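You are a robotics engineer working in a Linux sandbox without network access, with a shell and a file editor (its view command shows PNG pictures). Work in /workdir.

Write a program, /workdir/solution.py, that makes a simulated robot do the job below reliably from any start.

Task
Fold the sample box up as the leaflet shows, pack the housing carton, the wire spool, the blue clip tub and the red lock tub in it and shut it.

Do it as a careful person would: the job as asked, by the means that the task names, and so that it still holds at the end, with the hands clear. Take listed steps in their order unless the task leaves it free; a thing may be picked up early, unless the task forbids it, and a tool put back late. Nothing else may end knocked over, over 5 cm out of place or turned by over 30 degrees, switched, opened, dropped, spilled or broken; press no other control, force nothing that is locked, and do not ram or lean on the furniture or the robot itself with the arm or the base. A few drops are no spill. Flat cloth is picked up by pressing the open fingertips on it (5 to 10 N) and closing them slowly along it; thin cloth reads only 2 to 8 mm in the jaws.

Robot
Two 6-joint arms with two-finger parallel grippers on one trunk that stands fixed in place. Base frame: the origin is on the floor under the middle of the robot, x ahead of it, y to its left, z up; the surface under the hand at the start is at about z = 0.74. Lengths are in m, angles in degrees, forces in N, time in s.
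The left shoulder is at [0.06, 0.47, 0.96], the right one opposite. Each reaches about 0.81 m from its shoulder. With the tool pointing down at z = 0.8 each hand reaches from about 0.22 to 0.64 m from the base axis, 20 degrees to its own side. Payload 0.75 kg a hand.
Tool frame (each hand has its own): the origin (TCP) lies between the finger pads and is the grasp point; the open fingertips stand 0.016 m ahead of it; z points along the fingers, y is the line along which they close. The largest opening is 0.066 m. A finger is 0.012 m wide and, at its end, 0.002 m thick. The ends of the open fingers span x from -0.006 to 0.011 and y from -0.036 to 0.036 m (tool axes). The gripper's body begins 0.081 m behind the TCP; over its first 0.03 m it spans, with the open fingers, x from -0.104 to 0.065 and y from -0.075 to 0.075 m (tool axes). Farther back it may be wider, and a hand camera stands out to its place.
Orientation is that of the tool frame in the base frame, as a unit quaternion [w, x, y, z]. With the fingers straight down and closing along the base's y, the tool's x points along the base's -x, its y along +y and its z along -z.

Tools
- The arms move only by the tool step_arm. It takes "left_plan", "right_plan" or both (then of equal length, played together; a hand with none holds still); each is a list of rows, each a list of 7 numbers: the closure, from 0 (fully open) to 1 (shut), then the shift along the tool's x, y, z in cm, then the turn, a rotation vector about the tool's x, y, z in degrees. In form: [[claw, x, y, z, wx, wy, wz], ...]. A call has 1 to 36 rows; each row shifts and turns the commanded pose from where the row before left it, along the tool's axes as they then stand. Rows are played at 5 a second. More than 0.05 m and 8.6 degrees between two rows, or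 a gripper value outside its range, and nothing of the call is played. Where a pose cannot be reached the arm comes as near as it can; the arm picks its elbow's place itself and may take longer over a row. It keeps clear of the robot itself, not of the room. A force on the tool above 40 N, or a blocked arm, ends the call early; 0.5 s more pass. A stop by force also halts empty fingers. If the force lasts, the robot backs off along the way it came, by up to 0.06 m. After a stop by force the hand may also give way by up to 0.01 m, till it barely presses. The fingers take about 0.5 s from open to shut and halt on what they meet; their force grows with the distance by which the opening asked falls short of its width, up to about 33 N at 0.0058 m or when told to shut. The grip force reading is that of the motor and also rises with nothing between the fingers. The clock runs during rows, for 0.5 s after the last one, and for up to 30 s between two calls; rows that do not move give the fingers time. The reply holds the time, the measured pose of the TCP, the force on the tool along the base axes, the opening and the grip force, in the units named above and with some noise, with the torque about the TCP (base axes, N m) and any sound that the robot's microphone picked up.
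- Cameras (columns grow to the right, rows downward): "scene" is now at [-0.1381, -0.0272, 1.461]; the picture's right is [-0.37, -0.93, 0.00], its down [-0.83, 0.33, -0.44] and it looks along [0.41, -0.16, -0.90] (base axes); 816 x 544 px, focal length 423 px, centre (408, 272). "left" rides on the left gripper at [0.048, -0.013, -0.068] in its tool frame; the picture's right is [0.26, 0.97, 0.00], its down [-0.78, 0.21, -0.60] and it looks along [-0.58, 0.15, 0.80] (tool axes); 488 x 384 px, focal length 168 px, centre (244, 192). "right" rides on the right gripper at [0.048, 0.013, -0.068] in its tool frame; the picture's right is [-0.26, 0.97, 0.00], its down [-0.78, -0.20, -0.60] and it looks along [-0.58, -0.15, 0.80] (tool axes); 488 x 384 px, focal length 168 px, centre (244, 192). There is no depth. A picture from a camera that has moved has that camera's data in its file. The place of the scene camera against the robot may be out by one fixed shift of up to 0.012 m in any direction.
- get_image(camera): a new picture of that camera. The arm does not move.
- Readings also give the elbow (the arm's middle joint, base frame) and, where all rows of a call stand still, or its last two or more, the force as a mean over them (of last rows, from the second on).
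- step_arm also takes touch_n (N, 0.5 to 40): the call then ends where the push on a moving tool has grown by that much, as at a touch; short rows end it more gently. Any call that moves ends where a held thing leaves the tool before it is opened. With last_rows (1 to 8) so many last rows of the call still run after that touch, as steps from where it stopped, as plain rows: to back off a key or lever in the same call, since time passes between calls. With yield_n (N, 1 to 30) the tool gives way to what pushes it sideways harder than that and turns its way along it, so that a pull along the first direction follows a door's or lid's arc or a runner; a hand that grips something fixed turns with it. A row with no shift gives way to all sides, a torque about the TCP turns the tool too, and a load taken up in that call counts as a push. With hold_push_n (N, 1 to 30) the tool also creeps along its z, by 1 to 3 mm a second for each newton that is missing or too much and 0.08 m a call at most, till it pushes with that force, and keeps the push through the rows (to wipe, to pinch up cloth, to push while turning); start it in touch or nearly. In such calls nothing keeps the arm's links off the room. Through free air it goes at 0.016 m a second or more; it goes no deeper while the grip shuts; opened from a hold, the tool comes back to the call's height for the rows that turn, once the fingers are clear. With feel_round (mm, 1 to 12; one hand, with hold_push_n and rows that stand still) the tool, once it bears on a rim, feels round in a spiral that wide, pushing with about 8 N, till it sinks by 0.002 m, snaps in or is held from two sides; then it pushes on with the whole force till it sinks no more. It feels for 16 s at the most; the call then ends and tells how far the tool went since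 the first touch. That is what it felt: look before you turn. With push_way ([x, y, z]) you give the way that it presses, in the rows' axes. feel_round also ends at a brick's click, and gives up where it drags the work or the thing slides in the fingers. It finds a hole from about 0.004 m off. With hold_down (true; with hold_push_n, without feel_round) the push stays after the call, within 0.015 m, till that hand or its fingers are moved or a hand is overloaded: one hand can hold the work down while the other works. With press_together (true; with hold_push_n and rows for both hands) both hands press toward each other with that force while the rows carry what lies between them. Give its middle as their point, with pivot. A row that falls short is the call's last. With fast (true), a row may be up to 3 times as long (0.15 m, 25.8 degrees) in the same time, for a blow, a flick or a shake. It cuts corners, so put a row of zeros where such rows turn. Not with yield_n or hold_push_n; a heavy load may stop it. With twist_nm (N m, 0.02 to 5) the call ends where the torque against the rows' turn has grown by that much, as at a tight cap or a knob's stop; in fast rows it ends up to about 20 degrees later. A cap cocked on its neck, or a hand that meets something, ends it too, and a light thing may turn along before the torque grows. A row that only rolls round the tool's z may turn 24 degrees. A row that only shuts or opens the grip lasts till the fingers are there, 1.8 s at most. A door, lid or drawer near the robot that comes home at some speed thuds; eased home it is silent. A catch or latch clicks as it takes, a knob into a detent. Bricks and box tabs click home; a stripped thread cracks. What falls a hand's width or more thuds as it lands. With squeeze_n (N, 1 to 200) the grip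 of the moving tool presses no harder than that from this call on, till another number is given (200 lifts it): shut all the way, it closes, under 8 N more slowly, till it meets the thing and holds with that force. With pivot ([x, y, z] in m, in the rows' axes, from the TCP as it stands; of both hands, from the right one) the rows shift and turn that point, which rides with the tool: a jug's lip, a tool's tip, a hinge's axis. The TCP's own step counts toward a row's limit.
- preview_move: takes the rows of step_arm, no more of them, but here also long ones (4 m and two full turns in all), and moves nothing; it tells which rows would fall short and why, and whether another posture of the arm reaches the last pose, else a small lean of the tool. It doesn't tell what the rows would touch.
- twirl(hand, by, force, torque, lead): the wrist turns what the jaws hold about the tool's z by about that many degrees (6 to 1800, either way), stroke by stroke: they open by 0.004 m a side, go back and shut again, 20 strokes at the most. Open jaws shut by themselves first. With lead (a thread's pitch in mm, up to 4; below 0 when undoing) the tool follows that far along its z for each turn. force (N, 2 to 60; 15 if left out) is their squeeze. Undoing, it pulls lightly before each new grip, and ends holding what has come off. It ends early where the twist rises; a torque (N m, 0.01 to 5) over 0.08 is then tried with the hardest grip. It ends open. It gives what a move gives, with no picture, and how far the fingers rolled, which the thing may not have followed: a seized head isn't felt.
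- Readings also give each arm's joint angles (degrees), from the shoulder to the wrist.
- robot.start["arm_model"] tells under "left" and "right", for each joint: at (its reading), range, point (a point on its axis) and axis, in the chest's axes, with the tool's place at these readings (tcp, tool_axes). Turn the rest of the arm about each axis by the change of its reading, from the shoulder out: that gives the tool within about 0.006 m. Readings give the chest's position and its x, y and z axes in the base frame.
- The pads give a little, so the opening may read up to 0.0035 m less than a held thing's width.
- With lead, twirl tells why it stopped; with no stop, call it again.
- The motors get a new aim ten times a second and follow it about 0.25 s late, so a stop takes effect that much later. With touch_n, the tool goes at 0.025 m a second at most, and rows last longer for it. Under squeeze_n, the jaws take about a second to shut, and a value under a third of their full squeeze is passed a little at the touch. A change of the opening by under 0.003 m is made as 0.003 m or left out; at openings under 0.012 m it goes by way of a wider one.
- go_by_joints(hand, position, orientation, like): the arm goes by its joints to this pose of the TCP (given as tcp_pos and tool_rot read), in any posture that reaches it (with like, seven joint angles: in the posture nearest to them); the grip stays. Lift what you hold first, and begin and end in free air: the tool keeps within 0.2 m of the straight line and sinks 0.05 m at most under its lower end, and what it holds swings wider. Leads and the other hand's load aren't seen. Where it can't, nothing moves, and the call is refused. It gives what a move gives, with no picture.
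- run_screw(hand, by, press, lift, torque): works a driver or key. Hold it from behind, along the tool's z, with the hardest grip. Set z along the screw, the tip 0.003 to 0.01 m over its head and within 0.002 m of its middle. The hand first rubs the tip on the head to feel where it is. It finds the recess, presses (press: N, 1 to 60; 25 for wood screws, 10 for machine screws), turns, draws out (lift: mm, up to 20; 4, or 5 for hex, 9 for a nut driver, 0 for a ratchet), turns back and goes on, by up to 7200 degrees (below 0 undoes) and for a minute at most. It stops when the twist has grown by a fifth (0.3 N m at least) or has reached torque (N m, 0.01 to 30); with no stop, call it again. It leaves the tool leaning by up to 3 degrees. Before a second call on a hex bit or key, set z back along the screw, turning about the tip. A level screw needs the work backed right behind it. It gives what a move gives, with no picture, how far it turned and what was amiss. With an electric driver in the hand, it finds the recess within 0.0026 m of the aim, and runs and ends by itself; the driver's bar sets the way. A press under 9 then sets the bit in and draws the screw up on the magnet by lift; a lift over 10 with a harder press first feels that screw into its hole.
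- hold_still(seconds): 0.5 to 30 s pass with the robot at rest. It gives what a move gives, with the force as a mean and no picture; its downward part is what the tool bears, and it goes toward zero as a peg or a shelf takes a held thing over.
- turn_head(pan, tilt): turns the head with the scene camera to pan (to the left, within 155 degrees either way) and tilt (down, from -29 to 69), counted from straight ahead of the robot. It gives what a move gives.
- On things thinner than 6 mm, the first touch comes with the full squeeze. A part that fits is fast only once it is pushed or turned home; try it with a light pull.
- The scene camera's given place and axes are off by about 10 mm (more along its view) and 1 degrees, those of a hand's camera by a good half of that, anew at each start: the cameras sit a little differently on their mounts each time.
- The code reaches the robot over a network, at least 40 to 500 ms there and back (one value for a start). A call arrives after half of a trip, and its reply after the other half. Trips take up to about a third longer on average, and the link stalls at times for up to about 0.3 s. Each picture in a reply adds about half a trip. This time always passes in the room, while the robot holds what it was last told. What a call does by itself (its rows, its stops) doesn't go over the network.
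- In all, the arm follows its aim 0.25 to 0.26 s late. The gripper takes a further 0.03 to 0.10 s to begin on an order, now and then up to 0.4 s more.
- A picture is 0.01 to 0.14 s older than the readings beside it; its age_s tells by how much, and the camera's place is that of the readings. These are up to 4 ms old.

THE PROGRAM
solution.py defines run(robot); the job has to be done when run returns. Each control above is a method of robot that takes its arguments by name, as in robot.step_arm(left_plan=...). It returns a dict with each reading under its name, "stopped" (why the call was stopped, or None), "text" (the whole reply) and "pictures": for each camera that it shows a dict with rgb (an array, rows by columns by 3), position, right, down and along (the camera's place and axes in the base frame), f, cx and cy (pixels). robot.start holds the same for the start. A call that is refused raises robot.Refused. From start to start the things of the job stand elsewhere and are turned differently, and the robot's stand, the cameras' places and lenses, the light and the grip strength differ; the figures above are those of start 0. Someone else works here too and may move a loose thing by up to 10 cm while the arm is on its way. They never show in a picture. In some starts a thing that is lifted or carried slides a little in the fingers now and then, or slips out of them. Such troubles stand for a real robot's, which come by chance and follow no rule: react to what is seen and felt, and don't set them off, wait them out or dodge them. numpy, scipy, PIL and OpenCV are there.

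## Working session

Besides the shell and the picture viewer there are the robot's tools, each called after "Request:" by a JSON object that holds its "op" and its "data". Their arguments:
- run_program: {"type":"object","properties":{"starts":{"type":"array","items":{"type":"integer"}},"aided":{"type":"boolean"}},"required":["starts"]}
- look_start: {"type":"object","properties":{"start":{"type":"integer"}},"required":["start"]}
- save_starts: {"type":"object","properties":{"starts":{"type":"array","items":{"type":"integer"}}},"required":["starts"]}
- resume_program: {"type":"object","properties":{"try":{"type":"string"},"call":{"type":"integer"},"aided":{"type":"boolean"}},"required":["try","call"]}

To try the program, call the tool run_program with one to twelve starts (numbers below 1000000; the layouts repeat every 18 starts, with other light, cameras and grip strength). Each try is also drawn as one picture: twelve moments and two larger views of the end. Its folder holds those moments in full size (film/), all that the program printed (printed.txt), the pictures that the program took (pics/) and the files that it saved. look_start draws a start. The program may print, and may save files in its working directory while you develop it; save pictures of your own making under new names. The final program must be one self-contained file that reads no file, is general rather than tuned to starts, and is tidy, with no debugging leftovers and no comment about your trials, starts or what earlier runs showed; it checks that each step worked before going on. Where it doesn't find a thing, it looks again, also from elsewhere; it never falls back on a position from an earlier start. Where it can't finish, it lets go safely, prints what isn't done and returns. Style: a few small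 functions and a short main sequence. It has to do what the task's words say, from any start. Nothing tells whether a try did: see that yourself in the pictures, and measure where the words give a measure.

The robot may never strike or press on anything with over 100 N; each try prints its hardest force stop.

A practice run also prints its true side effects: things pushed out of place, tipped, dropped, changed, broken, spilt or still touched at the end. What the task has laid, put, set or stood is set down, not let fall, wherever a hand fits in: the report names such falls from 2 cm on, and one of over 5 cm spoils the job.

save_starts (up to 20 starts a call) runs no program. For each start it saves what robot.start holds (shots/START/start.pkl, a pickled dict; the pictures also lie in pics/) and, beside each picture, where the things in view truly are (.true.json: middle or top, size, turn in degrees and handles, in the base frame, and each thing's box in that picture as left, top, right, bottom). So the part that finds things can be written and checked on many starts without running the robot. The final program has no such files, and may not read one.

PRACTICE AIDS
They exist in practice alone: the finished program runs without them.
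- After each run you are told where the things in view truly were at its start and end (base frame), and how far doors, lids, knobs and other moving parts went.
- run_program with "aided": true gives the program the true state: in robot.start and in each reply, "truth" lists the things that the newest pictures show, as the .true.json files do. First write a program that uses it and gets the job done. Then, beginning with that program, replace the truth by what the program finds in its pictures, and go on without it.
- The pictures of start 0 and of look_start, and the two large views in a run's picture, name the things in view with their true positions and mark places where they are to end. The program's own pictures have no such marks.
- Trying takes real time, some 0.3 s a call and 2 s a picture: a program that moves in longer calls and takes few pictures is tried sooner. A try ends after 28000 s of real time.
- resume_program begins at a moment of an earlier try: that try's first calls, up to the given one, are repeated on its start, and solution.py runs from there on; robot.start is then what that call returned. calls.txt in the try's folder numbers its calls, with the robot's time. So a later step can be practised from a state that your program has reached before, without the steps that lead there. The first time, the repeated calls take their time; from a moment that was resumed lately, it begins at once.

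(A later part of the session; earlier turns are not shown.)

```bash
cd /workdir/src; cat a_base.py b_arm.py
```

```text
"""Fold the sample box, pack the four parts in it and shut it.

Lengths are in mm, angles in degrees (joints in radians); poses are 4 x 4 matrices.
"""
from collections import namedtuple
from contextlib import suppress
from itertools import product

import cv2
import numpy as np
from scipy.optimize import least_squares
from scipy.spatial.transform import Rotation

X, Y, Z = np.eye(3)
TABLE = 740.0
CARD = 3.0
OPEN = 66.0


class Trouble(Exception):
    """A step did not work."""


def need(condition, complaint):
    if not condition:
        raise Trouble(complaint)


# ---------------------------------------------------------------- geometry

def sin(angle):
    return np.sin(np.radians(angle))


def cos(angle):
    return np.cos(np.radians(angle))


def unit(v):
    return v / (np.linalg.norm(v, axis=-1, keepdims=True) + 1e-12)


def distance(points, place):
    """The level distance of points from a place."""
    return np.linalg.norm(np.asarray(points)[..., :2] - place[:2], axis=-1)


def pose_of(rot, pos):
    pose = np.eye(4)
    pose[:3, :3], pose[:3, 3] = rot, pos
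    return pose


def shift(x=0.0, y=0.0, z=0.0):
    return pose_of(np.eye(3), (x, y, z))


def turn(axis, angle=1.0):
    return pose_of(cv2.Rodrigues(np.radians(angle) * np.asarray(axis, float))[0], 0)


def inv(pose):
    return pose_of(pose[:3, :3].T, -pose[:3, :3].T @ pose[:3, 3])


def apply(pose, points):
    return np.asarray(points) @ pose[:3, :3].T + pose[:3, 3]


def rotvec(pose):
    return Rotation.from_matrix(pose[:3, :3]).as_rotvec(degrees=True)


def blend(a, b, t):
    return pose_of((a @ turn(rotvec(inv(a) @ b), t))[:3, :3], (1 - t) * a[:3, 3] + t * b[:3, 3])


def strides(change, length, angle):
    """How many steps of at most this length and angle a change of pose takes."""
    return max(np.linalg.norm(change[:3, 3]) / length, np.linalg.norm(rotvec(change)) / angle)


def sweep(start, end, step=6.0):
    return np.linspace(start, end, int(abs(end - start) / step) + 2)


def tip(camera=1, finger=0.0):
    """The hand pointing down, closing along x, with a fingertip place at the origin.

    camera: the side (+y or -y) its camera is on; finger: that place's x from the jaws' middle.
    """
    axes = np.c_[camera * Y, camera * X, -Z]
    return shift(-finger) @ pose_of(axes, 0) @ shift(-3.4, 0, -16)


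def camera_pose(picture):
    axes = Rotation.from_matrix(np.c_[picture["right"], picture["down"], picture["along"]])
    return pose_of(axes.as_matrix(), 1e3 * np.array(picture["position"]))


def nudge(twist, pivot=(0, 0, 0)):
    """A small shift and turn (six numbers) about a pivot."""
    return shift(*twist[:3]) @ shift(*pivot) @ turn(twist[3:6]) @ inv(shift(*pivot))


def twist_of(change, pivot=(0, 0, 0)):
    return np.r_[apply(change, pivot) - pivot, rotvec(change)]

# ---------------------------------------------------------------- arms

Step = namedtuple("Step", "pose gap push rows pace on", defaults=(None, None, None, 1, 20.0, 0.0))
JOINTS = [0, 1, 3, 4, 5, 6]
ELBOW_UP = np.radians([50, 25, 75, 0, 70, 0])
STIFFNESS = 1e3 * np.array([55, 265, 227, 12, 37, 12])
HAND = list(product((-104, 65), (-75, 75), (-81, -111)))


class Arm:
    """One arm; its commands allow for joint offsets, sag, friction and the wanted push."""

    def __init__(self, name, start):
        model, chest = start["arm_model"][name], np.array(start["chest position"])
        self.name = name
        self.zero = np.radians(model["at"])[JOINTS]
        self.limits = np.radians(model["range"])[JOINTS]
        self.points = 1e3 * (np.array(model["point"])[JOINTS] + chest)
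        self.axes = unit(np.array(model["axis"])[JOINTS])
        axes = Rotation.from_matrix(np.transpose(model["tool_axes"])).as_matrix()
        self.home = pose_of(axes, 1e3 * (model["tcp"] + chest))
        self.shoulder = self.points[0]
        self.offset = np.zeros(6)
        self.read(start)
        self.given_mount = self.mount = inv(self.reading) @ camera_pose(start["pictures"][name])
        self.gap, self.way_back = self.opening, []
        self.settle(self.reading, self.joints)

    def read(self, reply):
        w, x, y, z = reply[self.name + "_tool_rot"]
        rot = Rotation.from_quat([x, y, z, w]).as_matrix()
        self.reading = pose_of(rot, 1e3 * np.array(reply[self.name + "_tcp_pos"]))
        self.joints = self.refine(np.radians(reply[self.name + "_joint angles"])[JOINTS],
                                  self.reading)
        self.opening = 1e3 * reply[self.name + "_opening"]
        self.grip = reply[self.name + "_grasp_force"]
        self.force = np.linalg.norm(reply[self.name + "_contact_force"])

    def settle(self, command, joints):
        self.command, self.wanted, self.heading = command, joints, np.zeros(6)
        self.aim, self.wrench = self.forward(joints + self.offset)[0], np.zeros(6)

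    def forward(self, joints):
        """The tool's pose and Jacobian at these joint angles."""
        pose, points, axes = np.eye(4), [], []
        for point, axis, angle in zip(self.points, self.axes, np.degrees(joints - self.zero)):
            points.append(apply(pose, point))
            axes.append(pose[:3, :3] @ axis)
            rot = turn(axis, angle)[:3, :3]
            pose = pose @ pose_of(rot, point - rot @ point)
        pose = pose @ self.home
        return pose, np.c_[np.cross(axes, pose[:3, 3] - points), axes].T

    def refine(self, joints, pose, damping=1e-4):
        """One Newton step of the joints towards this pose."""
        weights = np.repeat([1e-3, 1], 3)
        now, jac = self.forward(joints)
        error = weights * np.r_[pose[:3, 3] - now[:3, 3], np.radians(rotvec(pose @ inv(now)))]
        jac = weights[:, None] * jac
        change = np.linalg.solve(jac.T @ jac + damping * np.eye(6), jac.T @ error)
        return joints + change / max(1, np.abs(change).max() / 0.3)

    def inverse(self, pose, near=None):
        """Joint readings at which the tool truly has this pose."""
        joints = (ELBOW_UP if near is None else near) + self.offset
        for _ in range(60):
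            joints, before = self.refine(joints, pose, 1e-6), joints
            if np.abs(joints - before).max() < 1e-4:
                break
        miss = np.linalg.norm(self.forward(joints)[0][:3, 3] - pose[:3, 3])
        joints = joints - self.offset
        if near is None:
            joints = (joints + np.pi) % (2 * np.pi) - np.pi
        need(miss < 0.1 and (self.limits[:, 0] < joints).all() and (joints < self.limits[:, 1]).all(),
             f"the {self.name} hand cannot reach {pose[:3, 3].round()}")
        return joints

    def margin(self, path):
        """How far (degrees) the joints stay from their limits along a path of poses."""
        joints, least = None, np.inf
        try:
            for pose in path:
                x, _, z = apply(pose, HAND).T
                need(((x > 178) | (z > 848)).all(), "the robot's platform is in the way")
                joints = self.inverse(pose, joints)
                least = min(least, np.abs(joints[:, None] - self.limits).min())
        except Trouble:
            return -1.0
        return np.degrees(least)

    def easiest(self, paths):
        return max(paths, key=lambda key: self.margin(paths[key]))

    @property
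    def pose(self):
        return self.forward(self.joints + self.offset)[0]

    def command_for(self, joints, heading=0.0, wrench=(0,) * 6):
        jac = self.forward(joints)[1]
        lever = -jac[2] / 1e3
        sag = np.array([0, 2.7, 0.9, 2.6, 1.8, 0]) * lever
        friction = np.array([0.18, 0.25 + 1.7 * abs(lever[1]), 0.48, 0.18, 0.28, 0.24])
        lead = np.radians(friction * heading - sag) + jac.T @ wrench / STIFFNESS
        return self.forward(joints + lead)[0]

    def row(self, pose, gap, wrench):
        joints = self.inverse(pose, self.wanted)
        self.heading = np.clip(self.heading + np.degrees(joints - self.wanted) / 0.06, -1, 1)
        command = self.command_for(joints, self.heading, wrench)
        change = inv(self.command) @ command
        change = blend(np.eye(4), change, 1 / max(1, strides(change, 48, 8.4)))
        self.command, self.wanted = self.command @ change, joints
        closure = 1.0 if gap < 10 else max(0.0, 1 - gap / OPEN)
        return [float(v) for v in (closure, *change[:3, 3] / 10, *rotvec(change))]

    def rows(self, steps):
        rows = []
        for step in steps:
            pose = self.aim if step.pose is None else step.pose
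            gap = self.gap if step.gap is None else step.gap
            wrench = self.wrench
            if step.push is not None:
                force = -step.push * Z if np.isscalar(step.push) else np.array(step.push)
                wrench = np.r_[force, np.cross(pose[:3, :3] @ (3.4, step.on, 16), force)]
            count = int(np.ceil(max(step.rows, strides(inv(self.aim) @ pose, step.pace, 6.01))))
            for t in np.arange(1, count + 1) / count:
                rows.append(self.row(blend(self.aim, pose, t), self.gap + t * (gap - self.gap),
                                     self.wrench + t * (wrench - self.wrench)))
            self.aim, self.gap, self.wrench = pose, gap, wrench
        return rows


class Body:
    """Both arms and the link to the robot."""

    def __init__(self, robot, start):
        self.robot, self.clicked = robot, False
        self.arms = self.left, self.right = Arm("left", start), Arm("right", start)

    def take(self, reply, moved):
        """Take in a reply; after a stop both arms are commanded to where they stand."""
        self.reply = reply
        self.clicked |= "click" in reply["text"]
        for arm in self.arms:
            arm.read(reply)
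        if reply["stopped"]:
            for arm in self.arms:
                arm.command = arm.command_for(arm.joints)
            for arm in moved:
                arm.settle(arm.command, arm.joints)
                arm.gap = arm.opening
            raise Trouble(reply["stopped"])
        if "out of reach" in reply["text"]:
            need(all(strides(inv(arm.aim) @ arm.pose, 12, 8) < 1 for arm in moved), "a hand fell short")

    def jump(self, arm, pose):
        """Go through free air by the joints; this also pins down the commanded pose."""
        joints = arm.inverse(pose)
        command = arm.command_for(joints)
        x, y, z, w = Rotation.from_matrix(command[:3, :3]).as_quat().tolist()
        try:
            reply = self.robot.go_by_joints(
                hand=arm.name, position=(command[:3, 3] / 1e3).tolist(), orientation=[w, x, y, z],
                like=np.degrees(np.insert(joints, 2, 0)).tolist())
        except self.robot.Refused as refusal:
            raise Trouble(str(refusal)) from None
        arm.settle(command, joints)
        self.take(reply, [arm])

    def move(self, arm, *steps, **options):
        self.move_both({arm: steps}, **options)

    def move_both(self, plans, **options):
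        before = {arm: dict(vars(arm)) for arm in plans}
        try:
            plans = {arm: arm.rows(steps) for arm, steps in plans.items()}
        except Trouble:
            for arm in plans:
                vars(arm).update(before[arm])
            raise
        count = max(map(len, plans.values()))
        for rows in plans.values():
            rows += [rows[-1][:1] + [0.0] * 6] * (count - len(rows))
        for i in range(0, count, 36):
            part = {arm.name + "_plan": rows[i:i + 36] for arm, rows in plans.items()}
            self.take(self.robot.step_arm(**part, **options), plans)

    def stroke(self, arm, step, helper):
        """A step in which the card may slide out of the fingers while the helper holds the box."""
        for _ in range(4):
            try:
                return self.move(arm, step)
            except Trouble as trouble:
                need("left the tool" in str(trouble), str(trouble))
                self.move(helper, Step(rows=2))

    def release(self, arm, gap=24):
        arm.way_back = []
        self.move(arm, Step(gap=gap, push=0, rows=3), Step(arm.aim @ shift(z=-60)),
                  Step(gap=60, rows=2))

    def park(self, *arms):
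        for arm in arms or self.arms:
            spot = shift(230, 420 * np.sign(arm.shoulder[1]), 1060) @ turn(Z, 90) @ tip()
            if strides(inv(arm.aim) @ spot, 50, 20) > 1:
                self.jump(arm, spot)

    def let_go(self):
        """Set down what is held up, open the hands and lift them clear."""
        for arm in sorted(self.arms, key=lambda arm: (len(arm.way_back), -arm.pose[2, 3])):
            if arm.way_back and arm.opening > 1:
                arm.gap = 0
                with suppress(Trouble):
                    self.move(arm, *[Step(pose, pace=10) for pose in arm.way_back])
            if arm.pose[2, 3] < TABLE + 220:
                with suppress(Trouble):
                    if arm.opening > 1:
                        self.release(arm, np.clip(arm.opening + 14, 24, OPEN))
                with suppress(Trouble):
                    self.move(arm, Step(push=0), Step(shift(z=90) @ arm.aim), squeeze_n=200)
```

```bash
cd /workdir/src; cat c_box.py d_see.py d2_find.py
```

```text
# ---------------------------------------------------------------- the box

def both_sides(half):
    return half + [(x, -y) for x, y in reversed(half)]


def mirrored(outline):
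    return [(x, -y) for x, y in reversed(outline)]


def ear(length):
    return [(0, 2.9), (length, 2.9), (length, 35.2), (length - 20.4, 45.3), (0, 45.3)]


WING = [(0, 4.4), (16.2, 12.6), (28.7, 28.4), (39.3, 49.1), (39.3, 131.4), (0, 146.7)]
# Each panel: parent, hinge place and heading in the parent, outline. A panel's x runs away
# from its hinge and its z is the normal of its inner face. The base's y points to the front wall.
PANELS = {
    "base": (None, (0, 0), 0, both_sides([(-86.5, -81.5), (86.5, -81.5)])),
    "far side": ("base", (86.5, 0), 0, both_sides([(0, -78), (47.2, -78)])),
    "near side": ("base", (-86.5, 0), 180, both_sides([(0, -78), (47.2, -78)])),
    "far front ear": ("far side", (0, 78), 90, mirrored(ear(60))),
    "far back ear": ("far side", (0, -78), -90, ear(55.2)),
    "near front ear": ("near side", (0, -78), -90, ear(60)),
    "near back ear": ("near side", (0, 78), 90, mirrored(ear(55.2))),
    "front": ("base", (0, 81.5), 90, both_sides([(0, -87.9), (47, -87.9)])),
    "top": ("front", (47, 0), 0, both_sides([(0, -87.9), (6.8, -87.9)])),
    "inner": ("top", (6.8, 0), 0, both_sides([(0, -82.8), (44.8, -82.8)])),
    "back": ("base", (0, -81.5), -90, both_sides([(0, -86.6), (47.1, -86.6)])),
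    "lid": ("back", (47.1, 0), 0, both_sides([(0, -82), (152.9, -82)])),
    "flap": ("lid", (152.9, 0), 0, both_sides([(0, -77.8), (39.2, -65.8)])),
    "far wing": ("lid", (0, 82), 90, mirrored(WING)),
    "near wing": ("lid", (0, -82), -90, WING),
}
HINGES = list(PANELS)[1:]
SLOT = [(29.6, 72.6), (29.6, 76.4), (65.3, 76.4), (65.3, 72.6)]
CUTS = {
    "base": [SLOT, [(-x, y) for x, y in reversed(SLOT)]],
    "inner": [both_sides([(0, -82.8), (44.8, -82.8), (44.8, -64.3), (47.8, -64.3),
                          (47.8, -30.7), (44.8, -30.7)])],
}
Edges = namedtuple("Edges", "points outward along motion free")


def lying(x, y, yaw):
    return shift(x, y, TABLE + CARD / 2) @ turn(Z, yaw)


def levelled(pose):
    return lying(*pose[:2, 3], rotvec(pose)[2])


class Box:
    """Where the blank lies and how far each crease is folded."""

    def __init__(self, pose, angles=None):
        self.pose, self.angles = pose, dict.fromkeys(HINGES, 0.0) | (angles or {})

    def bent(self, **angles):
        return Box(self.pose, self.angles | angles)

    def frame(self, name, angle=None):
        parent, place, heading, _ = PANELS[name]
        if parent is None:
            return self.pose
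        angle = self.angles[name] if angle is None else angle
        return self.frame(parent) @ shift(*place) @ turn(Z, heading) @ turn(Y, -angle)

    def frames(self):
        return np.array([self.frame(name) for name in PANELS])

    def nudged(self, change, pivot):
        angles = {name: self.angles[name] + step for name, step in zip(HINGES, change[6:])}
        return Box(nudge(change, pivot) @ self.pose, angles)

    def covers(self, eye, points):
        """For each panel and point: whether the panel lies between the eye and the point."""
        covered = []
        for frame, (*_, outline) in zip(self.frames(), PANELS.values()):
            start, ends = apply(inv(frame), eye), apply(inv(frame), points)
            share = (start[2] - np.sign(start[2]) * CARD / 2) / (start[2] - ends[:, 2] + 1e-9)
            hits = start + share[:, None] * (ends - start)
            ahead = (1 - share) * np.linalg.norm(ends - start, axis=1)
            covered.append((share > 0) & (ahead > 1) & inside(outline, hits))
        return np.array(covered)

    def rims(self):
        """Points on the cut edges and creases."""
        points, _, owner, _ = BORDERS
        frames = self.frames()[owner]
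        return np.einsum("nij,nj->ni", frames[:, :3, :3], points) + frames[:, :3, 3]

    def standing(self):
        points = self.rims()
        return points[points[:, 2] > TABLE + 15]

    def edges(self, eye):
        """The cut edges that can be seen from the eye, and the creases that form the outline."""
        _, outward, owner, crease = BORDERS
        frames, points = self.frames(), self.rims()
        rot = frames[owner, :3, :3]
        outward = np.einsum("nij,nj->ni", rot, outward)
        normal, ray = rot[:, :, 2], unit(points - eye)
        along, facing = np.cross(normal, outward), (ray * normal).sum(1, keepdims=True)
        aside = unit(np.cross(ray, along)) * np.sign(-facing)
        points = points + CARD / 2 * np.where(crease, aside, -np.sign(facing) * normal)
        free = ~self.covers(eye, eye + 9 * (points + CARD * aside - eye)).any(0)
        seen = ~self.covers(eye, points).any(0) & np.where(crease[:, 0], free, np.abs(facing[:, 0]) > 0.1)
        motion = np.cross(points[:, None] - frames[1:, :3, 3], frames[1:, :3, 1])
        motion *= np.radians(1) * CARRIED[owner][:, :, None]
        return Edges(*(v[seen] for v in (points, aside, along, motion, free)))


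def inside(outline, points):
    corners = np.array(outline, float)
    sides, rays = np.roll(corners, -1, 0) - corners, points[:, None, :2] - corners
    return (sides[:, 0] * rays[..., 1] > sides[:, 1] * rays[..., 0]).all(1)


def lineage(name):
    return [name] + lineage(PANELS[name][0]) if name else []


def dots(line, spacing):
    """Points along a line of corners, and the line's direction at each."""
    line = np.array(line, float)
    points, along = [], []
    for a, b in zip(line, line[1:]):
        count = max(1, int(np.linalg.norm(b - a) / spacing))
        points += list(np.linspace(a, b, count + 2)[1:-1])
        along += [unit(b - a)] * count
    return np.array(points), np.array(along)


def borders():
    """Points round the panels: place, outward direction, panel number, and whether on a crease."""
    flat, found = Box(np.eye(4)).frames(), []
    outlines = [outline for *_, outline in PANELS.values()]
    for number, name in enumerate(PANELS):
        for line in CUTS.get(name, [outlines[number]]):
            points, along = dots([(x, y, 0) for x, y in line + line[:1]], 4)
            outward = np.cross(along, Z)
            beyond = apply(flat[number], points + outward / 2)
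            joined = np.any([inside(outline, apply(inv(frame), beyond)) for frame, outline
                             in zip(flat, outlines)], 0) & (name != "base")
            keep = ~joined | (points[:, 0] == 0)
            found.append([v[keep] for v in (points, outward, np.full(len(keep), number),
                                            joined[:, None])])
    return [np.concatenate(part) for part in zip(*found)]


BORDERS = borders()
CARRIED = np.array([[hinge in lineage(name) for hinge in HINGES] for name in PANELS])


# ---------------------------------------------------------------- seeing

Fit = namedtuple("Fit", "model cover support")
Shot = namedtuple("Shot", "arm joints seen pivot weight stay")


def sample(image, pixels):
    return cv2.remap(image, *np.moveaxis(pixels, -1, 0).astype("f4"), cv2.INTER_LINEAR,
                     borderMode=cv2.BORDER_REPLICATE)


class Picture:
    """A picture, its camera's pose, and maps of where it shows card and robot."""

    def __init__(self, data, pose, gains=1.0):
        self.pose, self.focal = pose, data["f"]
        self.centre = np.array([data["cx"], data["cy"]]) - 0.5
        self.rgb = cv2.GaussianBlur((data["rgb"] * gains).astype("f4"), (0, 0), 0.6)
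        smooth = cv2.GaussianBlur(self.rgb, (0, 0), 1)
        red, green, blue = smooth.transpose(2, 0, 1)
        total = smooth.sum(2) + 15
        warm, ruddy = (red - blue) / total, (red - green) / total
        card = (warm > 0.09) & (warm < 0.32) & (ruddy > 0.03) & (ruddy < 0.15) & (total > 110)
        black = ((smooth.max(2) < 62) & (red - blue < 20)).astype("u1")
        patch = np.ones((7, 7), "u1")
        self.robot = cv2.dilate(cv2.morphologyEx(black, cv2.MORPH_OPEN, patch), patch).astype("f4")
        self.card = card.astype("f4")
        self.tan = np.maximum(self.rgb[..., 0] - self.rgb[..., 2], 0) + 0.15 * self.rgb[..., 1]
        self.rough = cv2.morphologyEx(np.log(self.rgb + 15), cv2.MORPH_GRADIENT, np.ones((3, 3))).max(2)

    def project(self, points):
        local = apply(inv(self.pose), points)
        return self.focal * local[..., :2] / np.maximum(local[..., 2:], 1e-3) + self.centre

    def shows(self, pixels):
        return ((pixels > 2) & (pixels < 2 * self.centre - 2)).all(-1)

    def card_edge(self, lines):
        """How sharply card ends at each place along lines of pixels."""
        tan = sample(self.tan, lines)
        drop = tan[:, 4:-8] - tan[:, 8:-4]
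        good = (sample(self.card, lines[:, :-12]) > 0.5) & (drop > 0.15 * (tan[:, 4:-8] + 10))
        return drop, good & (sample(self.robot, lines[:, 6:-6]) < 0.1)

    def finger_edge(self, lines):
        light = sample(self.rgb.max(2), lines)
        rise = light[:, 8:-4] - light[:, 4:-8]
        return rise, (light[:, :-12].clip(62) == 62) & (rise > 15)

    def match(self, edges, detector, reach):
        """For the edge points in view: the way across each, and how far off the edge is seen."""
        pixels = self.project(edges.points)
        view = self.shows(pixels)
        if detector == self.card_edge and view.any():
            view[view] = sample(self.robot, pixels[view, None])[:, 0] < 0.1
        edges, pixels = Edges(*(v[view] for v in edges)), pixels[view]
        if not view.any():
            return edges, pixels, np.zeros(0)
        along = self.project(edges.points + 0.1 * edges.along) - pixels
        across = unit(np.c_[along[:, 1], -along[:, 0]])
        out = self.project(edges.points + 0.1 * edges.outward) - pixels
        across *= np.sign((across * out).sum(1))[:, None]
        steps = np.arange(-reach - 3, reach + 3.1, 0.5)
        lines = pixels[:, None] + steps[:, None] * across[:, None]
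        strength, good = detector(lines)
        steps = steps[6:-6]
        score = strength * (good & self.shows(lines[:, 6:-6])) * np.exp(-0.75 * (steps / reach) ** 2)
        rows, peak = np.arange(len(pixels)), score.argmax(1)
        best = peak.clip(1, len(steps) - 2)
        a, b, c = (strength[rows, best + k] for k in (-1, 0, 1))
        offset = steps[best] + 0.5 * np.clip(0.5 * (a - c) / np.minimum(a - 2 * b + c, -1e-6), -1, 1)
        offset += 0.4 * (detector == self.card_edge)
        return edges, across, np.where((peak == best) & (score[rows, peak] > 0), offset, np.nan)

    def fit(self, model, spread, pivot, detector, reaches=(16, 10, 6, 4, 3, 2)):
        """Shift, turn and bend a model, within its spread, till its edges lie on those seen."""
        eye, prior = self.pose[:3, 3], np.diag(np.maximum(spread, 1e-3) ** -2.0)
        total = np.zeros(len(spread))
        for reach in reaches:
            edges, across, offset = self.match(model.edges(eye), detector, reach)
            found, offset = np.isfinite(offset), np.nan_to_num(offset)
            local = apply(inv(self.pose), edges.points)
            slope = np.c_[across, -(across * local[:, :2]).sum(1) / local[:, 2]]
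            slope = (slope * self.focal / local[:, 2:]) @ self.pose[:3, :3].T
            jac = np.c_[slope, np.radians(np.cross(edges.points - pivot, slope)),
                        np.einsum("nki,ni->nk", edges.motion, slope)]
            change = np.zeros(len(spread))
            for scale in np.maximum(0.5, 0.5 * reach * 0.8 ** np.arange(8)):
                error = offset - jac @ change
                weight = found / (1 + (error / scale) ** 2) ** 2 / max(scale, 1.5) ** 2
                information = jac.T @ (jac * weight[:, None]) + prior
                change = np.linalg.solve(information, jac.T @ (weight * offset) - prior @ total)
            model, total = model.nudged(change, pivot), total + change
        near = (found & (np.abs(offset - jac @ change) < 1))[edges.free]
        return Fit(model, np.linalg.inv(information), near.sum() / (len(near) + 8))

    def evidence(self, box):
        """How well a box's cut edges fall on places where the picture is not plain."""
        points = box.rims()[~BORDERS[3][:, 0]]
        pixels = self.project(points)[:, None]
        seen = (self.shows(pixels) & (sample(self.robot, pixels) < 0.1))[:, 0]
        seen &= ~box.covers(self.pose[:3, 3], points + 3 * unit(self.pose[:3, 3] - points)).any(0)
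        return seen @ (np.minimum(sample(self.rough, pixels)[:, 0] / 0.3, 1) - 0.55)

    def top_view(self, image, points):
        """An image's values at a grid of points, and whether each point is in the picture."""
        pixels = self.project(points)
        return sample(image, pixels), self.shows(pixels)


def grid(middle, half, cell):
    """Points on a level patch; rows run along x, columns along y."""
    rows, columns = (np.broadcast_to(half, 2) // cell).astype(int)
    x, y = cell * np.mgrid[-rows:rows + 1, -columns:columns + 1]
    return np.dstack([x, y, 0 * x]) + np.asarray(middle, float)


def matches(image, stamp):
    return cv2.filter2D(image.astype("f4"), -1, stamp.astype("f4"), borderType=cv2.BORDER_CONSTANT)


def colour_gains(data):
    """Gains that make the table a middle grey in this camera."""
    picture = Picture(data, camera_pose(data))
    colours, view = picture.top_view(picture.rgb, grid((390, -75, TABLE), (110, 525), 5))
    colours = colours[view]
    light = np.percentile(colours.sum(1), 80)
    colours = colours[colours.sum(1) > 0.35 * light]
    colours = colours[np.argsort(colours[:, 0] / (colours[:, 2] + 1))]
    grey = colours[len(colours) // 16:len(colours) // 4].mean(0)
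    return grey.mean() / grey * 370 / light


class Fingers:
    """The outline of the open fingertips, as the hand's camera sees it."""

    OUTLINE = [(15.8, 41, -14), (8.6, 32.9, 15.8), (-1.8, 33.1, 16), (-7.5, 33.1, -14)]

    def __init__(self, pose):
        self.pose = pose

    def nudged(self, change, pivot):
        return Fingers(nudge(change, pivot) @ self.pose)

    def edges(self, eye):
        points, along = (np.r_[v, v * (1, -1, 1)] for v in dots(self.OUTLINE, 2))
        middle = np.c_[np.full(len(points), 4), 35 * np.sign(points[:, 1]), np.zeros(len(points))]
        rot = self.pose[:3, :3]
        return Edges(apply(self.pose, points), unit(points - middle) @ rot.T, along @ rot.T,
                     np.zeros((len(points), 0, 3)), np.ones(len(points), bool))


def explain(arms, shots, stays):
    """Find the joint offsets and camera mounts that explain the shots of the lying box.

    stays: the box's rough pose for each time that it lay still; returns the true ones.
    """
    spread = np.r_[[2, 2, 2, 3, 3, 6, 6, 6, 6, 0.7, 0.7, 0.7] * 2, [15, 15, 3] * len(stays)]

    def unpack(x):
        offsets = {arm: np.radians(x[12 * i:12 * i + 6]) for i, arm in enumerate(arms)}
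        mounts = {arm: arm.given_mount @ nudge(x[12 * i + 6:12 * i + 12])
                  for i, arm in enumerate(arms)}
        boxes = [stay @ shift(dx, dy) @ turn(Z, yaw)
                 for stay, (dx, dy, yaw) in zip(stays, x[24:].reshape(-1, 3))]
        return offsets, mounts, boxes

    def errors(x):
        offsets, mounts, boxes = unpack(x)
        parts = [x / spread]
        for shot in shots:
            eye = mounts[shot.arm]
            if shot.stay is not None:
                tool = shot.arm.forward(shot.joints + offsets[shot.arm])[0]
                eye = inv(boxes[shot.stay]) @ tool @ eye
            parts.append(shot.weight @ twist_of(inv(shot.seen) @ eye, shot.pivot))
        return np.concatenate(parts)

    offsets, mounts, boxes = unpack(least_squares(errors, 0 * spread, loss="soft_l1", f_scale=3).x)
    for arm in arms:
        arm.offset, arm.mount = offsets[arm], mounts[arm]
        arm.aim = arm.forward(arm.wanted + arm.offset)[0]
    return boxes


def shot_of(arm, picture, fit, pivot, slack, stay):
    """What a fit tells about the camera's pose against the model, in the camera's axes."""
    rot = np.kron(np.eye(2), picture.pose[:3, :3])
    cover = rot.T @ fit.cover[:6, :6] @ rot + np.diag(np.repeat(slack, 3) ** 2)
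    return Shot(arm, arm.joints, inv(fit.model.pose) @ picture.pose, apply(inv(picture.pose), pivot),
                np.linalg.inv(np.linalg.cholesky(cover)), stay)


# ---------------------------------------------------------------- finding things

BENCH = shift(450, 0, TABLE)
CELL = 5
PLAN = grid(BENCH[:3, 3], (300, 550), CELL)
HEIGHT = 22.0
# Each part: half its length and width, the radius of its corners, its rim's and its core's colour.
PARTS = {
    "housing carton": ((27, 19), 0, "pale", "pale"),
    "wire spool": ((22, 22), 22, "dark", "yellow"),
    "blue clip tub": ((22, 22), 22, "blue", "pale"),
    "red lock tub": ((22, 22), 22, "red", "pale"),
}


def shadow(box, points, eye):
    """Which points of a grid the box hides from an eye."""
    return box.covers(eye, points.reshape(-1, 3) - Z).any(0).reshape(points.shape[:2])


def find_box(picture, box, radius, turned, cell=6):
    """The box's rough pose within a distance and an angle of where it is thought to be."""
    middle = np.r_[box.pose[:2, 3], TABLE]
    points, patch = grid(middle, radius + 380, cell), grid(middle, 380, cell)
    shown, view = picture.top_view((2 * picture.card - 1) * (1 - picture.robot), points)
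    allowed, best = np.linalg.norm(points - middle, axis=2) < radius, (0, None)
    for yaw in sweep(-turned, turned, 4):
        stamp = shadow(Box(box.pose @ turn(Z, yaw), box.angles), patch, picture.pose[:3, 3])
        score = allowed * matches(shown * view, stamp / stamp.sum())
        if score.max() > best[0]:
            place = points.reshape(-1, 3)[score.argmax()]
            best = score.max(), lying(*place[:2], rotvec(box.pose)[2] + yaw)
    return Box(best[1], box.angles) if best[0] > 0.1 else box


def colours(rgb, view, cell):
    """Where a top view has each of the parts' colours."""
    red, green, blue = rgb.transpose(2, 0, 1)
    total, light, white = rgb.sum(2) + 15, rgb.max(2), rgb.min(2)
    lit = view & (light > 62)

    def ground(image):
        image = np.where(lit, image, np.median(image[lit]))
        return cv2.medianBlur(image.clip(0, 255).astype("u1"), int(110 / cell) | 1)

    unlettered = cv2.morphologyEx(white, cv2.MORPH_CLOSE, np.ones((int(8 / cell) | 1,) * 2))
    return {"pale": unlettered > 1.2 * ground(white),
            "dark": (light < 0.65 * ground(light)) & (red - blue < 0.2 * light + 10),
            "yellow": np.minimum(red, green) - blue > 0.2 * total,
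            "blue": blue - red > 0.15 * total, "red": red - np.maximum(green, blue) > 0.17 * total}


def outside(name, yaw, points):
    """How far points lie outside the outline of a part at the origin."""
    half, corner = PARTS[name][:2]
    beyond = np.abs(apply(turn(Z, -yaw), points)[..., :2]) - half + corner
    return np.linalg.norm(beyond.clip(0), axis=-1) + beyond.max(-1).clip(max=0) - corner


def match_part(picture, name, near, half, cell, yaws):
    """The best place for a part's rim, core and surroundings in a top view, and its score."""
    rim_colour, core_colour = PARTS[name][2:]
    top = near[:3, 3] + HEIGHT * Z
    points, patch = grid(top, np.add(half, 50), cell), grid((0, 0, 0), 60, cell)
    rgb, view = picture.top_view(picture.rgb, points)
    if not (view & (rgb.max(2) > 62)).any():
        return 0.0, near
    has, ray, best = colours(rgb, view, cell), picture.pose[:3, 3] - top, (0.0, near)
    core = outside(name, 0, patch) < -12
    cored = np.minimum(2 * matches(has[core_colour] & view, core / core.sum()), 1)
    cored *= 1 - 0.1 * distance(points, top) / max(110, np.max(half))
    for yaw in yaws:
        swept = [outside(name, yaw, patch - t * ray / ray[2]) for t in np.linspace(0, HEIGHT, 5)]
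        rim, band = np.abs(swept[0] + 3) < 3, np.abs(np.min(swept, 0) - 4) < 4
        score = cored * matches(has[rim_colour] & view, rim / rim.sum() - band / band.sum())
        if score.max() > best[0]:
            place = points.reshape(-1, 3)[score.argmax()] - HEIGHT * Z
            best = score.max(), shift(*place) @ turn(Z, yaw)
    return best


def find_part(picture, name, near, half):
    """A part's pose, if it is seen on the level of a given pose and within `half` of it."""
    score, pose = 0.0, near
    for span, cell, step in [(half, 3, 15), (16, 1.5, 3)]:
        yaws = [0] if PARTS[name][1] else range(0, 180, step)
        score, pose = match_part(picture, name, pose, span, cell, yaws)
    return pose if score > (0.35 if PARTS[name][1] else 0.78) else None


def clearance(taken):
    """How far each place on PLAN lies from the nearest one taken."""
    return CELL * cv2.distanceTransform((~taken).astype("u1"), cv2.DIST_L2, 5)


def bare_table(picture, things, blur=1):
    """Where on PLAN the table is seen bare: the plain grey patch that lies round these things.

    Whatever is less than half as wide as the blur (in cells) is overlooked.
    """
    rgb, view = picture.top_view(picture.rgb, PLAN)
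    rgb = cv2.medianBlur(rgb.clip(0, 255).astype("u1"), blur).astype("f4")
    light = np.log(rgb.sum(2) + 15)
    grey = (np.ptp(rgb, axis=2) < 0.16 * rgb.max(2)) & (light > np.log(150))
    even = cv2.morphologyEx(light, cv2.MORPH_GRADIENT, np.ones((3, 3))) < 0.16
    plain = cv2.morphologyEx((view & grey & even).astype("u1"), cv2.MORPH_OPEN, np.ones((3, 3)))
    labels = cv2.connectedComponents(plain)[1]
    return labels == np.bincount(labels[things], labels[things] > 0).argmax()
```

```bash
cd /workdir/src; cat e_look.py f_pack.py
```

```text
# ---------------------------------------------------------------- looking about

# Views for calibration: target on the blank, lean away from and across the arm, roll, distance.
VIEWS = [(0, 30, 15, 0, 0, 170), (-60, 60, 25, 20, 100, 120), (50, 70, 5, -25, -110, 120),
         (-50, -90, 0, -20, 40, 110), (40, 110, 35, 0, -50, 100), (30, -70, 10, 15, 150, 110)]


def pointing(way, camera):
    """Tool axes with the fingers along one direction and the camera towards another."""
    side = unit(np.cross(way, camera))
    return pose_of(np.c_[np.cross(side, way), side, way], 0)


def viewpoint(arm, target, away, across, roll, span):
    """A pose from which the hand's camera sees the target, as far as the arm reaches."""
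    out = unit((target - arm.shoulder) * (1, 1, 0))
    way = unit(out * sin(away) + np.cross(Z, out) * sin(across) - Z * cos(away))
    place = target - way * span
    beyond = distance(place - 150 * way, arm.shoulder) - 520
    if beyond > 0:
        place = place - beyond * out + Z * min(beyond / 3, 60)
        way = unit(way + 0.6 * min(beyond / 150, 1) * out)
    return shift(*place) @ pointing(way, -out) @ turn(Z, roll)


def best_fit(picture, boxes, spread, pivot, reach):
    """Fit each box; the first is preferred unless the picture speaks for another."""
    fits = [picture.fit(box, spread, pivot, picture.card_edge, (reach, 16, 10, 6, 4, 3, 2))
            for box in boxes]
    return max(fits, key=lambda fit: picture.evidence(fit.model) + 40 * fit.support + 4 * (fit is fits[0]))


def maybe(creases, *rests):
    """Angles at which a crease, or a chain of them, may have come to rest."""
    return [dict(zip(creases.split(", "), np.atleast_1d(angles))) for angles in rests]


def any_rest(crease):
    return maybe(crease, 0, 12, 25, 42, 60, 80)


FRONT_RESTS = maybe("front, top, inner", (0, 0, 0), (27, 1, 1), (45, 10, 5), (50, 45, 8),
                    (50, 55, 35), (50, 52, 60), (90, 85, 95))
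LID_RESTS = maybe("back, lid", (0, 0), (14, 2), (16, 26), (36, 3), (45, 25), (45, 45), (88, 75), (88, 92))


class Looker(Body):
    """Knows where the box and the parts are."""

    def __init__(self, robot, start):
        super().__init__(robot, start)
        self.gains = {name: colour_gains(data) for name, data in start["pictures"].items()}
        self.shots, self.stays, self.fingers, self.brightest = [], [], {}, {}
        self.box, self.parts, self.packed = Box(lying(400, -150, 0)), {}, False
        self.scene_error, self.shunned = np.eye(4), []

    def picture(self, arm):
        data = self.robot.get_image(camera=arm.name)["pictures"][arm.name]
        arm.joints = arm.refine(arm.joints, camera_pose(data) @ inv(arm.given_mount))
        return Picture(data, arm.pose @ arm.mount, self.gains[arm.name])

    def overview(self):
        self.park()
        data = self.robot.get_image(camera="scene")["pictures"]["scene"]
        return Picture(data, inv(self.scene_error) @ camera_pose(data), self.gains["scene"])

    def lookouts(self):
        """Pictures of the whole bench, from one place after the other."""
        yield self.overview()
        for arm in self.arms:
            self.jump(arm, viewpoint(arm, np.r_[380, arm.shoulder[1] / 4, TABLE], 0, 0, 0, 260))
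            picture = self.picture(arm)
            self.park(arm)
            yield picture

    def spread(self, slid, tilt, unsure=()):
        return np.r_[slid, slid, 3 * tilt, tilt, tilt, slid / 3,
                     [8 if name in unsure else 2 if self.box.angles[name] > 3 else 0.2
                      for name in HINGES]]

    def search(self, picture, radius=160, turned=32, tilt=0.4):
        """The box as a picture of the whole bench shows it."""
        rough = find_box(picture, Box(levelled(self.box.pose), self.box.angles), radius, turned)
        fit = best_fit(picture, [rough], self.spread(10, tilt), picture.pose[:3, 3], 16)
        self.note_fit(None, picture, fit)
        return fit

    def take_stock(self):
        """Find the box and the loose parts; a part that is hidden stays where it was last seen."""
        found = False
        for picture in self.lookouts():
            if not found:
                fit = self.search(picture)
                found = fit.support > 0.45
                self.box = Box(levelled(fit.model.pose), self.box.angles) if found else self.box
            for name in [] if self.packed else PARTS:
                area = (self.parts[name], 130) if name in self.parts else (BENCH, (240, 480))
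                pose = find_part(picture, name, *area)
                if pose is not None:
                    self.parts[name] = pose
            if found and len(self.parts) == len(PARTS):
                return picture
        raise Trouble(f"not to be seen: {', '.join(PARTS.keys() - self.parts) or 'the box'}")

    def calibrate(self, views):
        """Look at the lying box from several postures and learn the arms' and cameras' errors."""
        before = self.search(self.overview(), *((160, 32) if self.stays else (350, 180)), 1.2)
        need(before.support > 0.45, "the box is not to be seen")
        self.box = Box(levelled(before.model.pose), self.box.angles)
        self.stays.append(self.box.pose)
        earlier = list(self.shots)
        for arm in self.right, self.left:
            for x, y, *view in views:
                with suppress(Trouble):
                    self.jump(arm, viewpoint(arm, apply(self.box.pose, (x, y, 0)), *view))
                    self.shoot(arm)
            self.park(arm)
        picture = self.overview()
        after = best_fit(picture, [before.model], self.spread(2, 0.2), picture.pose[:3, 3], 16)
        if after.support < 0.45 or strides(inv(before.model.pose) @ after.model.pose, 3, 1) > 1:
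            self.shots = earlier
            self.adjust()
            raise Trouble("the box moved while it was looked at")
        for arm in self.arms:
            need(sum(shot.arm is arm for shot in self.shots) > 2, f"the {arm.name} camera saw too little")
            self.find_fingers(arm)
        self.adjust()
        self.scene_error = self.scene_error @ after.model.pose @ inv(self.box.pose)

    def shoot(self, arm):
        """Add a picture of the box to the calibration."""
        picture, pivot = self.picture(arm), arm.pose[:3, 3]
        brightest = self.brightest.setdefault(arm, picture)
        brightest.rgb = np.maximum(brightest.rgb, picture.rgb)
        known = sum(shot.arm is arm for shot in self.shots) > 2
        boxes = [self.box] if known else [self.box, find_box(picture, self.box, 70, 12)]
        spread = np.r_[np.repeat([4, 1.5] if known else [12, 4], 3), self.spread(0, 0)[6:]]
        fit = best_fit(picture, boxes, spread, pivot, 24)
        self.note_fit(arm, picture, fit)
        if fit.support > 0.4:
            self.shots.append(shot_of(arm, picture, fit, pivot, (0.5, 0.17), len(self.stays) - 1))
            self.adjust()

    def find_fingers(self, arm):
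        """Place the hand's camera against its open fingers, which stay dark in all its pictures."""
        if arm not in self.fingers:
            picture = self.brightest[arm]
            picture.pose = arm.mount
            fit = picture.fit(Fingers(np.eye(4)), np.repeat([4, 0.7], 3), 0 * Z, picture.finger_edge)
            self.note_fit(arm, picture, fit)
            self.fingers[arm] = shot_of(arm, picture, fit, 0 * Z, (0.2, 0.1), None)

    def adjust(self):
        self.stays = explain(self.arms, self.shots + list(self.fingers.values()), self.stays)
        self.box = Box(self.stays[-1], self.box.angles)

    def note_fit(self, *a):
        pass

    def glance(self, arm, *doubts, slid=6):
        """Update the box if the hand's picture shows it well; each doubt lists other angles."""
        picture, box = self.picture(arm), self.box
        for others in doubts or [[]]:
            box = Box(levelled(box.pose), box.angles)
            boxes = [box] + [box.bent(**angles) for angles in others]
            spread = self.spread(slid, 0.4, set().union(*others))
            fit = best_fit(picture, boxes, spread, arm.pose[:3, 3], 4 * slid)
            box = fit.model
        self.note_fit(arm, picture, fit)
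        if fit.support > 0.35:
            self.box = box
        return fit.support > 0.35

    def see(self, arm, *doubts):
        need(self.glance(arm, *doubts), "the box is not where it should be")

    def inspect(self, arm, y, *doubts):
        """See the box from well above its near side."""
        self.jump(arm, self.box.pose @ shift(-70, y, 200) @ turn(Z, 90) @ tip())
        self.see(arm, *doubts)


# ---------------------------------------------------------------- moving the parts

SLOTS = list(product((32, -32), (-34, 30)))
LEANS = (0, 12, 22, 30, 37)
ABOVE = 1e5 * Z


def facing(place, arm):
    """A pose at this place whose -y points to the arm's shoulder."""
    dx, dy, _ = arm.shoulder - place
    return shift(*place) @ turn(Z, np.degrees(np.arctan2(dx, -dy)))


def holding(lean, tilt):
    """The hand round a part at the origin, closing along x and leaning to -y and to x."""
    return shift(z=7 + 0.4 * abs(tilt)) @ turn(X, lean) @ turn(Y, tilt) @ tip(-1)


class Packer(Looker):
    """Clears the parts out of the box's way and packs them."""

    def places(self, but=None):
        return [pose[:3, 3] for name, pose in self.parts.items() if name != but]

    def stretch(self, name, arm):
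        return distance(self.parts[name][:3, 3], arm.shoulder)

    def crowding(self, places, outward):
        """How near the camera and the motor of a hand at these places come to bulky things."""
        cells = [(places + span * outward - PLAN[0, 0])[..., 1::-1] / CELL for span in (-80, 60)]
        return sum((40 - sample(self.headroom, cell)).clip(0) for cell in cells)

    def carriage(self, start, goal):
        """A part's way from one pose to another, as low as the things on the table allow."""
        edges, way = self.box.standing(), []
        for pose in [blend(start, goal, t) for t in np.linspace(0, 1, 9)]:
            near = edges[distance(edges, pose[:3, 3]) < 80]
            way.append(shift(z=near[:, 2].max(initial=TABLE + HEIGHT) + 12 - pose[2, 3]) @ pose)
        return [start, *way, goal]

    def choose_grip(self, arm, name, goal, leans=LEANS):
        """How to turn the hand on a part, and hold it, so that it can be taken to the goal."""
        part, edges = self.parts[name], self.box.standing()
        straight = facing(part[:3, 3], arm)
        poses = ([straight @ turn(Z, yaw) for yaw in range(-120, 121, 20)] if PARTS[name][1]
                 else [part @ turn(Z, yaw) for yaw in (90, -90)])

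        def cost(pose):
            room = min(min(distance(edges, finger).min(initial=99) - 8,
                           distance(self.places(name), finger).min() - 28)
                       for finger in apply(pose, [36 * X, -36 * X]))
            crowding = self.crowding(pose[None, :3, 3], pose[:3, 1]).item()
            return abs(rotvec(inv(straight) @ pose)[2]) + 20 * max(0, 10 - room) + 4 * crowding

        poses = sorted(poses, key=cost)[:3]
        for tilts, lean, pose in product([[0], [10, -10]], leans, poses):
            for hold in [holding(lean, tilt) for tilt in tilts]:
                way = [shift(z=70) @ pose, *self.carriage(pose, goal)]
                if arm.margin([step @ hold for step in way]) > 7:
                    return pose, hold
        return None

    def spot(self, arm, name, level, within=110):
        """Update a part's place from the hand's picture; returns by how much it changed."""
        before = self.parts.pop(name)
        pose = find_part(self.picture(arm), name, shift(*before[:2, 3], level), within)
        self.note_part(name, pose)
        need(pose is not None, f"the {name} is not where it should be")
        self.parts[name] = pose
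        return distance(pose[:3, 3], before[:3, 3])

    def note_part(self, *a):
        pass

    def pick(self, arm, name, goal, leans):
        """Look at a part from above and grip it; returns its pose and the hand's hold on it."""
        for _ in range(3):
            grip = self.choose_grip(arm, name, goal, leans)
            need(grip, f"the {name} is out of reach")
            pose, hold = grip
            self.jump(arm, shift(z=85) @ pose @ hold)
            self.move(arm, Step(shift(z=65) @ pose @ hold, OPEN))
            if self.spot(arm, name, pose[2, 3]) < 25:
                break
        seen = self.parts[name]
        error = 0 if PARTS[name][1] else (rotvec(inv(pose) @ seen)[2] % 180) - 90
        pose = pose_of((pose @ turn(Z, error))[:3, :3], seen[:3, 3])
        self.move(arm, Step(shift(z=35) @ pose @ hold), Step(pose @ hold, pace=10), Step(rows=2))
        need(arm.pose[2, 3] < arm.aim[2, 3] + 7, f"a finger came down on the {name}")
        self.move(arm, Step(gap=0, rows=4), Step(rows=2))
        need(-8 < arm.opening - 2 * PARTS[name][0][1] < 4, f"the hand missed the {name}")
        return pose, hold

    def move_part(self, arm, name, goal, leans=LEANS):
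        self.park(self.left if arm is self.right else self.right)
        pose, hold = self.pick(arm, name, goal, leans)
        way = [step @ hold for step in self.carriage(pose, goal)]
        arm.way_back = way[-2::-1]
        self.move(arm, Step(way[1], pace=12), *map(Step, way[2:-1]),
                  Step(shift(z=25) @ way[-1], pace=12), Step(rows=2))
        need(arm.opening > 25, f"the {name} was lost on the way")
        if arm.pose[2, 3] > arm.aim[2, 3] + 7:
            self.shunned.append(goal[:3, 3])
            raise Trouble(f"something is in the way of the {name}")
        self.move(arm, Step(shift(z=-1) @ way[-1], pace=8), Step(rows=2))
        arm.way_back, self.parts[name] = [], goal @ turn(Z, 90)
        self.move(arm, Step(gap=arm.opening + 13, rows=3), Step(rows=1),
                  Step(shift(z=30) @ way[-1], pace=12), Step(shift(z=80) @ way[-1]), Step(gap=OPEN))

    def relocate(self, arm, name, allowed, cost=0):
        """Move a part to the best bare place of those allowed; False if this hand cannot."""
        open_table, reach = clearance(~self.table), distance(PLAN, arm.shoulder)
        apart = np.min([distance(PLAN, place) for place in self.places(name) + self.shunned], 0)
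        way = distance(PLAN, self.parts[name][:3, 3])
        crowding = self.crowding(PLAN, unit((PLAN - arm.shoulder) * (1, 1, 0)))
        allowed = (allowed & (open_table > 40) & (apart > 60) & (way > 10) & (crowding < 15)
                   & (reach < 672) & (PLAN[..., 0] > 285) & (clearance(shadow(self.box, PLAN, ABOVE)) > 40))
        cost = (cost + 0.1 * way + 0.7 * (70 - open_table).clip(0) + 2 * (70 - apart).clip(0) + crowding
                + (np.abs(reach - 430) - 100).clip(0))
        goal = facing(PLAN.reshape(-1, 3)[(cost + 1e6 * ~allowed).argmin()], arm)
        if not (allowed.any() and self.choose_grip(arm, name, goal)):
            return False
        self.move_part(arm, name, goal)
        return True

    def room(self, stations):
        """Where on PLAN a part would be in the way of the box or the hands at these stations."""
        taken = np.zeros(PLAN.shape[:2], bool)
        for start, end in zip([self.box] + stations, stations):
            for t in np.linspace(0, 1, 6):
                taken |= shadow(Box(blend(start.pose, end.pose, t), start.angles), PLAN, ABOVE)
        x, y, _ = np.moveaxis(apply(inv(stations[-1].pose), PLAN), -1, 0)
        return (clearance(taken) < 30) | (np.abs(x + 20) < 85) & (y > 0) & (y < 270)

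    def clear_way(self, stations):
        """Move loose parts out of the room; a hand that cannot puts them where the other can."""
        room, middle = self.room(stations), distance(PLAN, (360, 0))
        for _ in range(2 * len(PARTS)):
            names = [name for name in self.loose(30)
                     if room.flat[distance(PLAN, self.parts[name][:3, 3]).argmin()]]
            if not names:
                return self.park()
            name = min(names, key=lambda name: self.stretch(name, self.left))
            need(any(self.relocate(arm, name, *where) for where in [[clearance(room) > 14], [middle < 90, middle]]
                     for arm in self.arms), f"there is no room for the {name}")
        raise Trouble("the parts could not be cleared away")

    def loose(self, slack=0):
        """The parts that do not lie in the tray, clear of its walls."""
        places = {name: apply(inv(self.box.pose), self.parts[name][:3, 3]) for name in PARTS}
        return [name for name, (x, y, _) in places.items() if not self.packed and (
            self.box.angles["front"] < 80 or abs(x) > 50 + slack or abs(y + 5) > 44 + slack)]

    def free_slot(self, arm, name):
        """A free place in the tray, as far from the arm as may be, and how the hand may lean there."""
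        side = np.sign(arm.shoulder[1])
        spots = grid((0, -4, CARD / 2), (44, 38), 2).reshape(-1, 3)
        cost = np.min([distance(spots, slot) for slot in SLOTS], 0) + spots @ (-0.02, 0.1 * side, 0)
        for place in apply(inv(self.box.pose), self.places(name)):
            cost += 5 * (60 - distance(spots, place)).clip(0)
        spot = spots[cost.argmin()]
        slot = levelled(self.box.pose) @ shift(*spot) @ turn(Z, 90 + 90 * side)
        return slot, LEANS[:4] if side * spot[1] < -20 else LEANS[:3]

    def stow(self, name):
        """Put a part in the tray and see that it lies there, or else bring it nearer."""
        arms = sorted(self.arms, key=lambda arm: self.stretch(name, arm))
        for arm in arms:
            slot, leans = self.free_slot(arm, name)
            if self.choose_grip(arm, name, slot, leans):
                self.move_part(arm, name, slot, leans)
                return self.spot(arm, name, TABLE + CARD, 12)
        need(any(self.relocate(arm, name, distance(PLAN, arm.shoulder) < 590) for arm in arms),
             f"the {name} is out of reach")

    def pack(self):
        """Put the parts in the tray, the farthest first."""
        self.inspect(self.left, 20)
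        self.headroom = np.minimum(self.headroom, clearance(shadow(self.box, PLAN, ABOVE)) + 15)
        for _ in range(3 * len(PARTS)):
            if self.loose():
                self.stow(max(self.loose(), key=lambda name: min(self.stretch(name, arm) for arm in self.arms)))
        need(not self.loose(), f"not in the box: {', '.join(self.loose())}")
        self.packed = True
```

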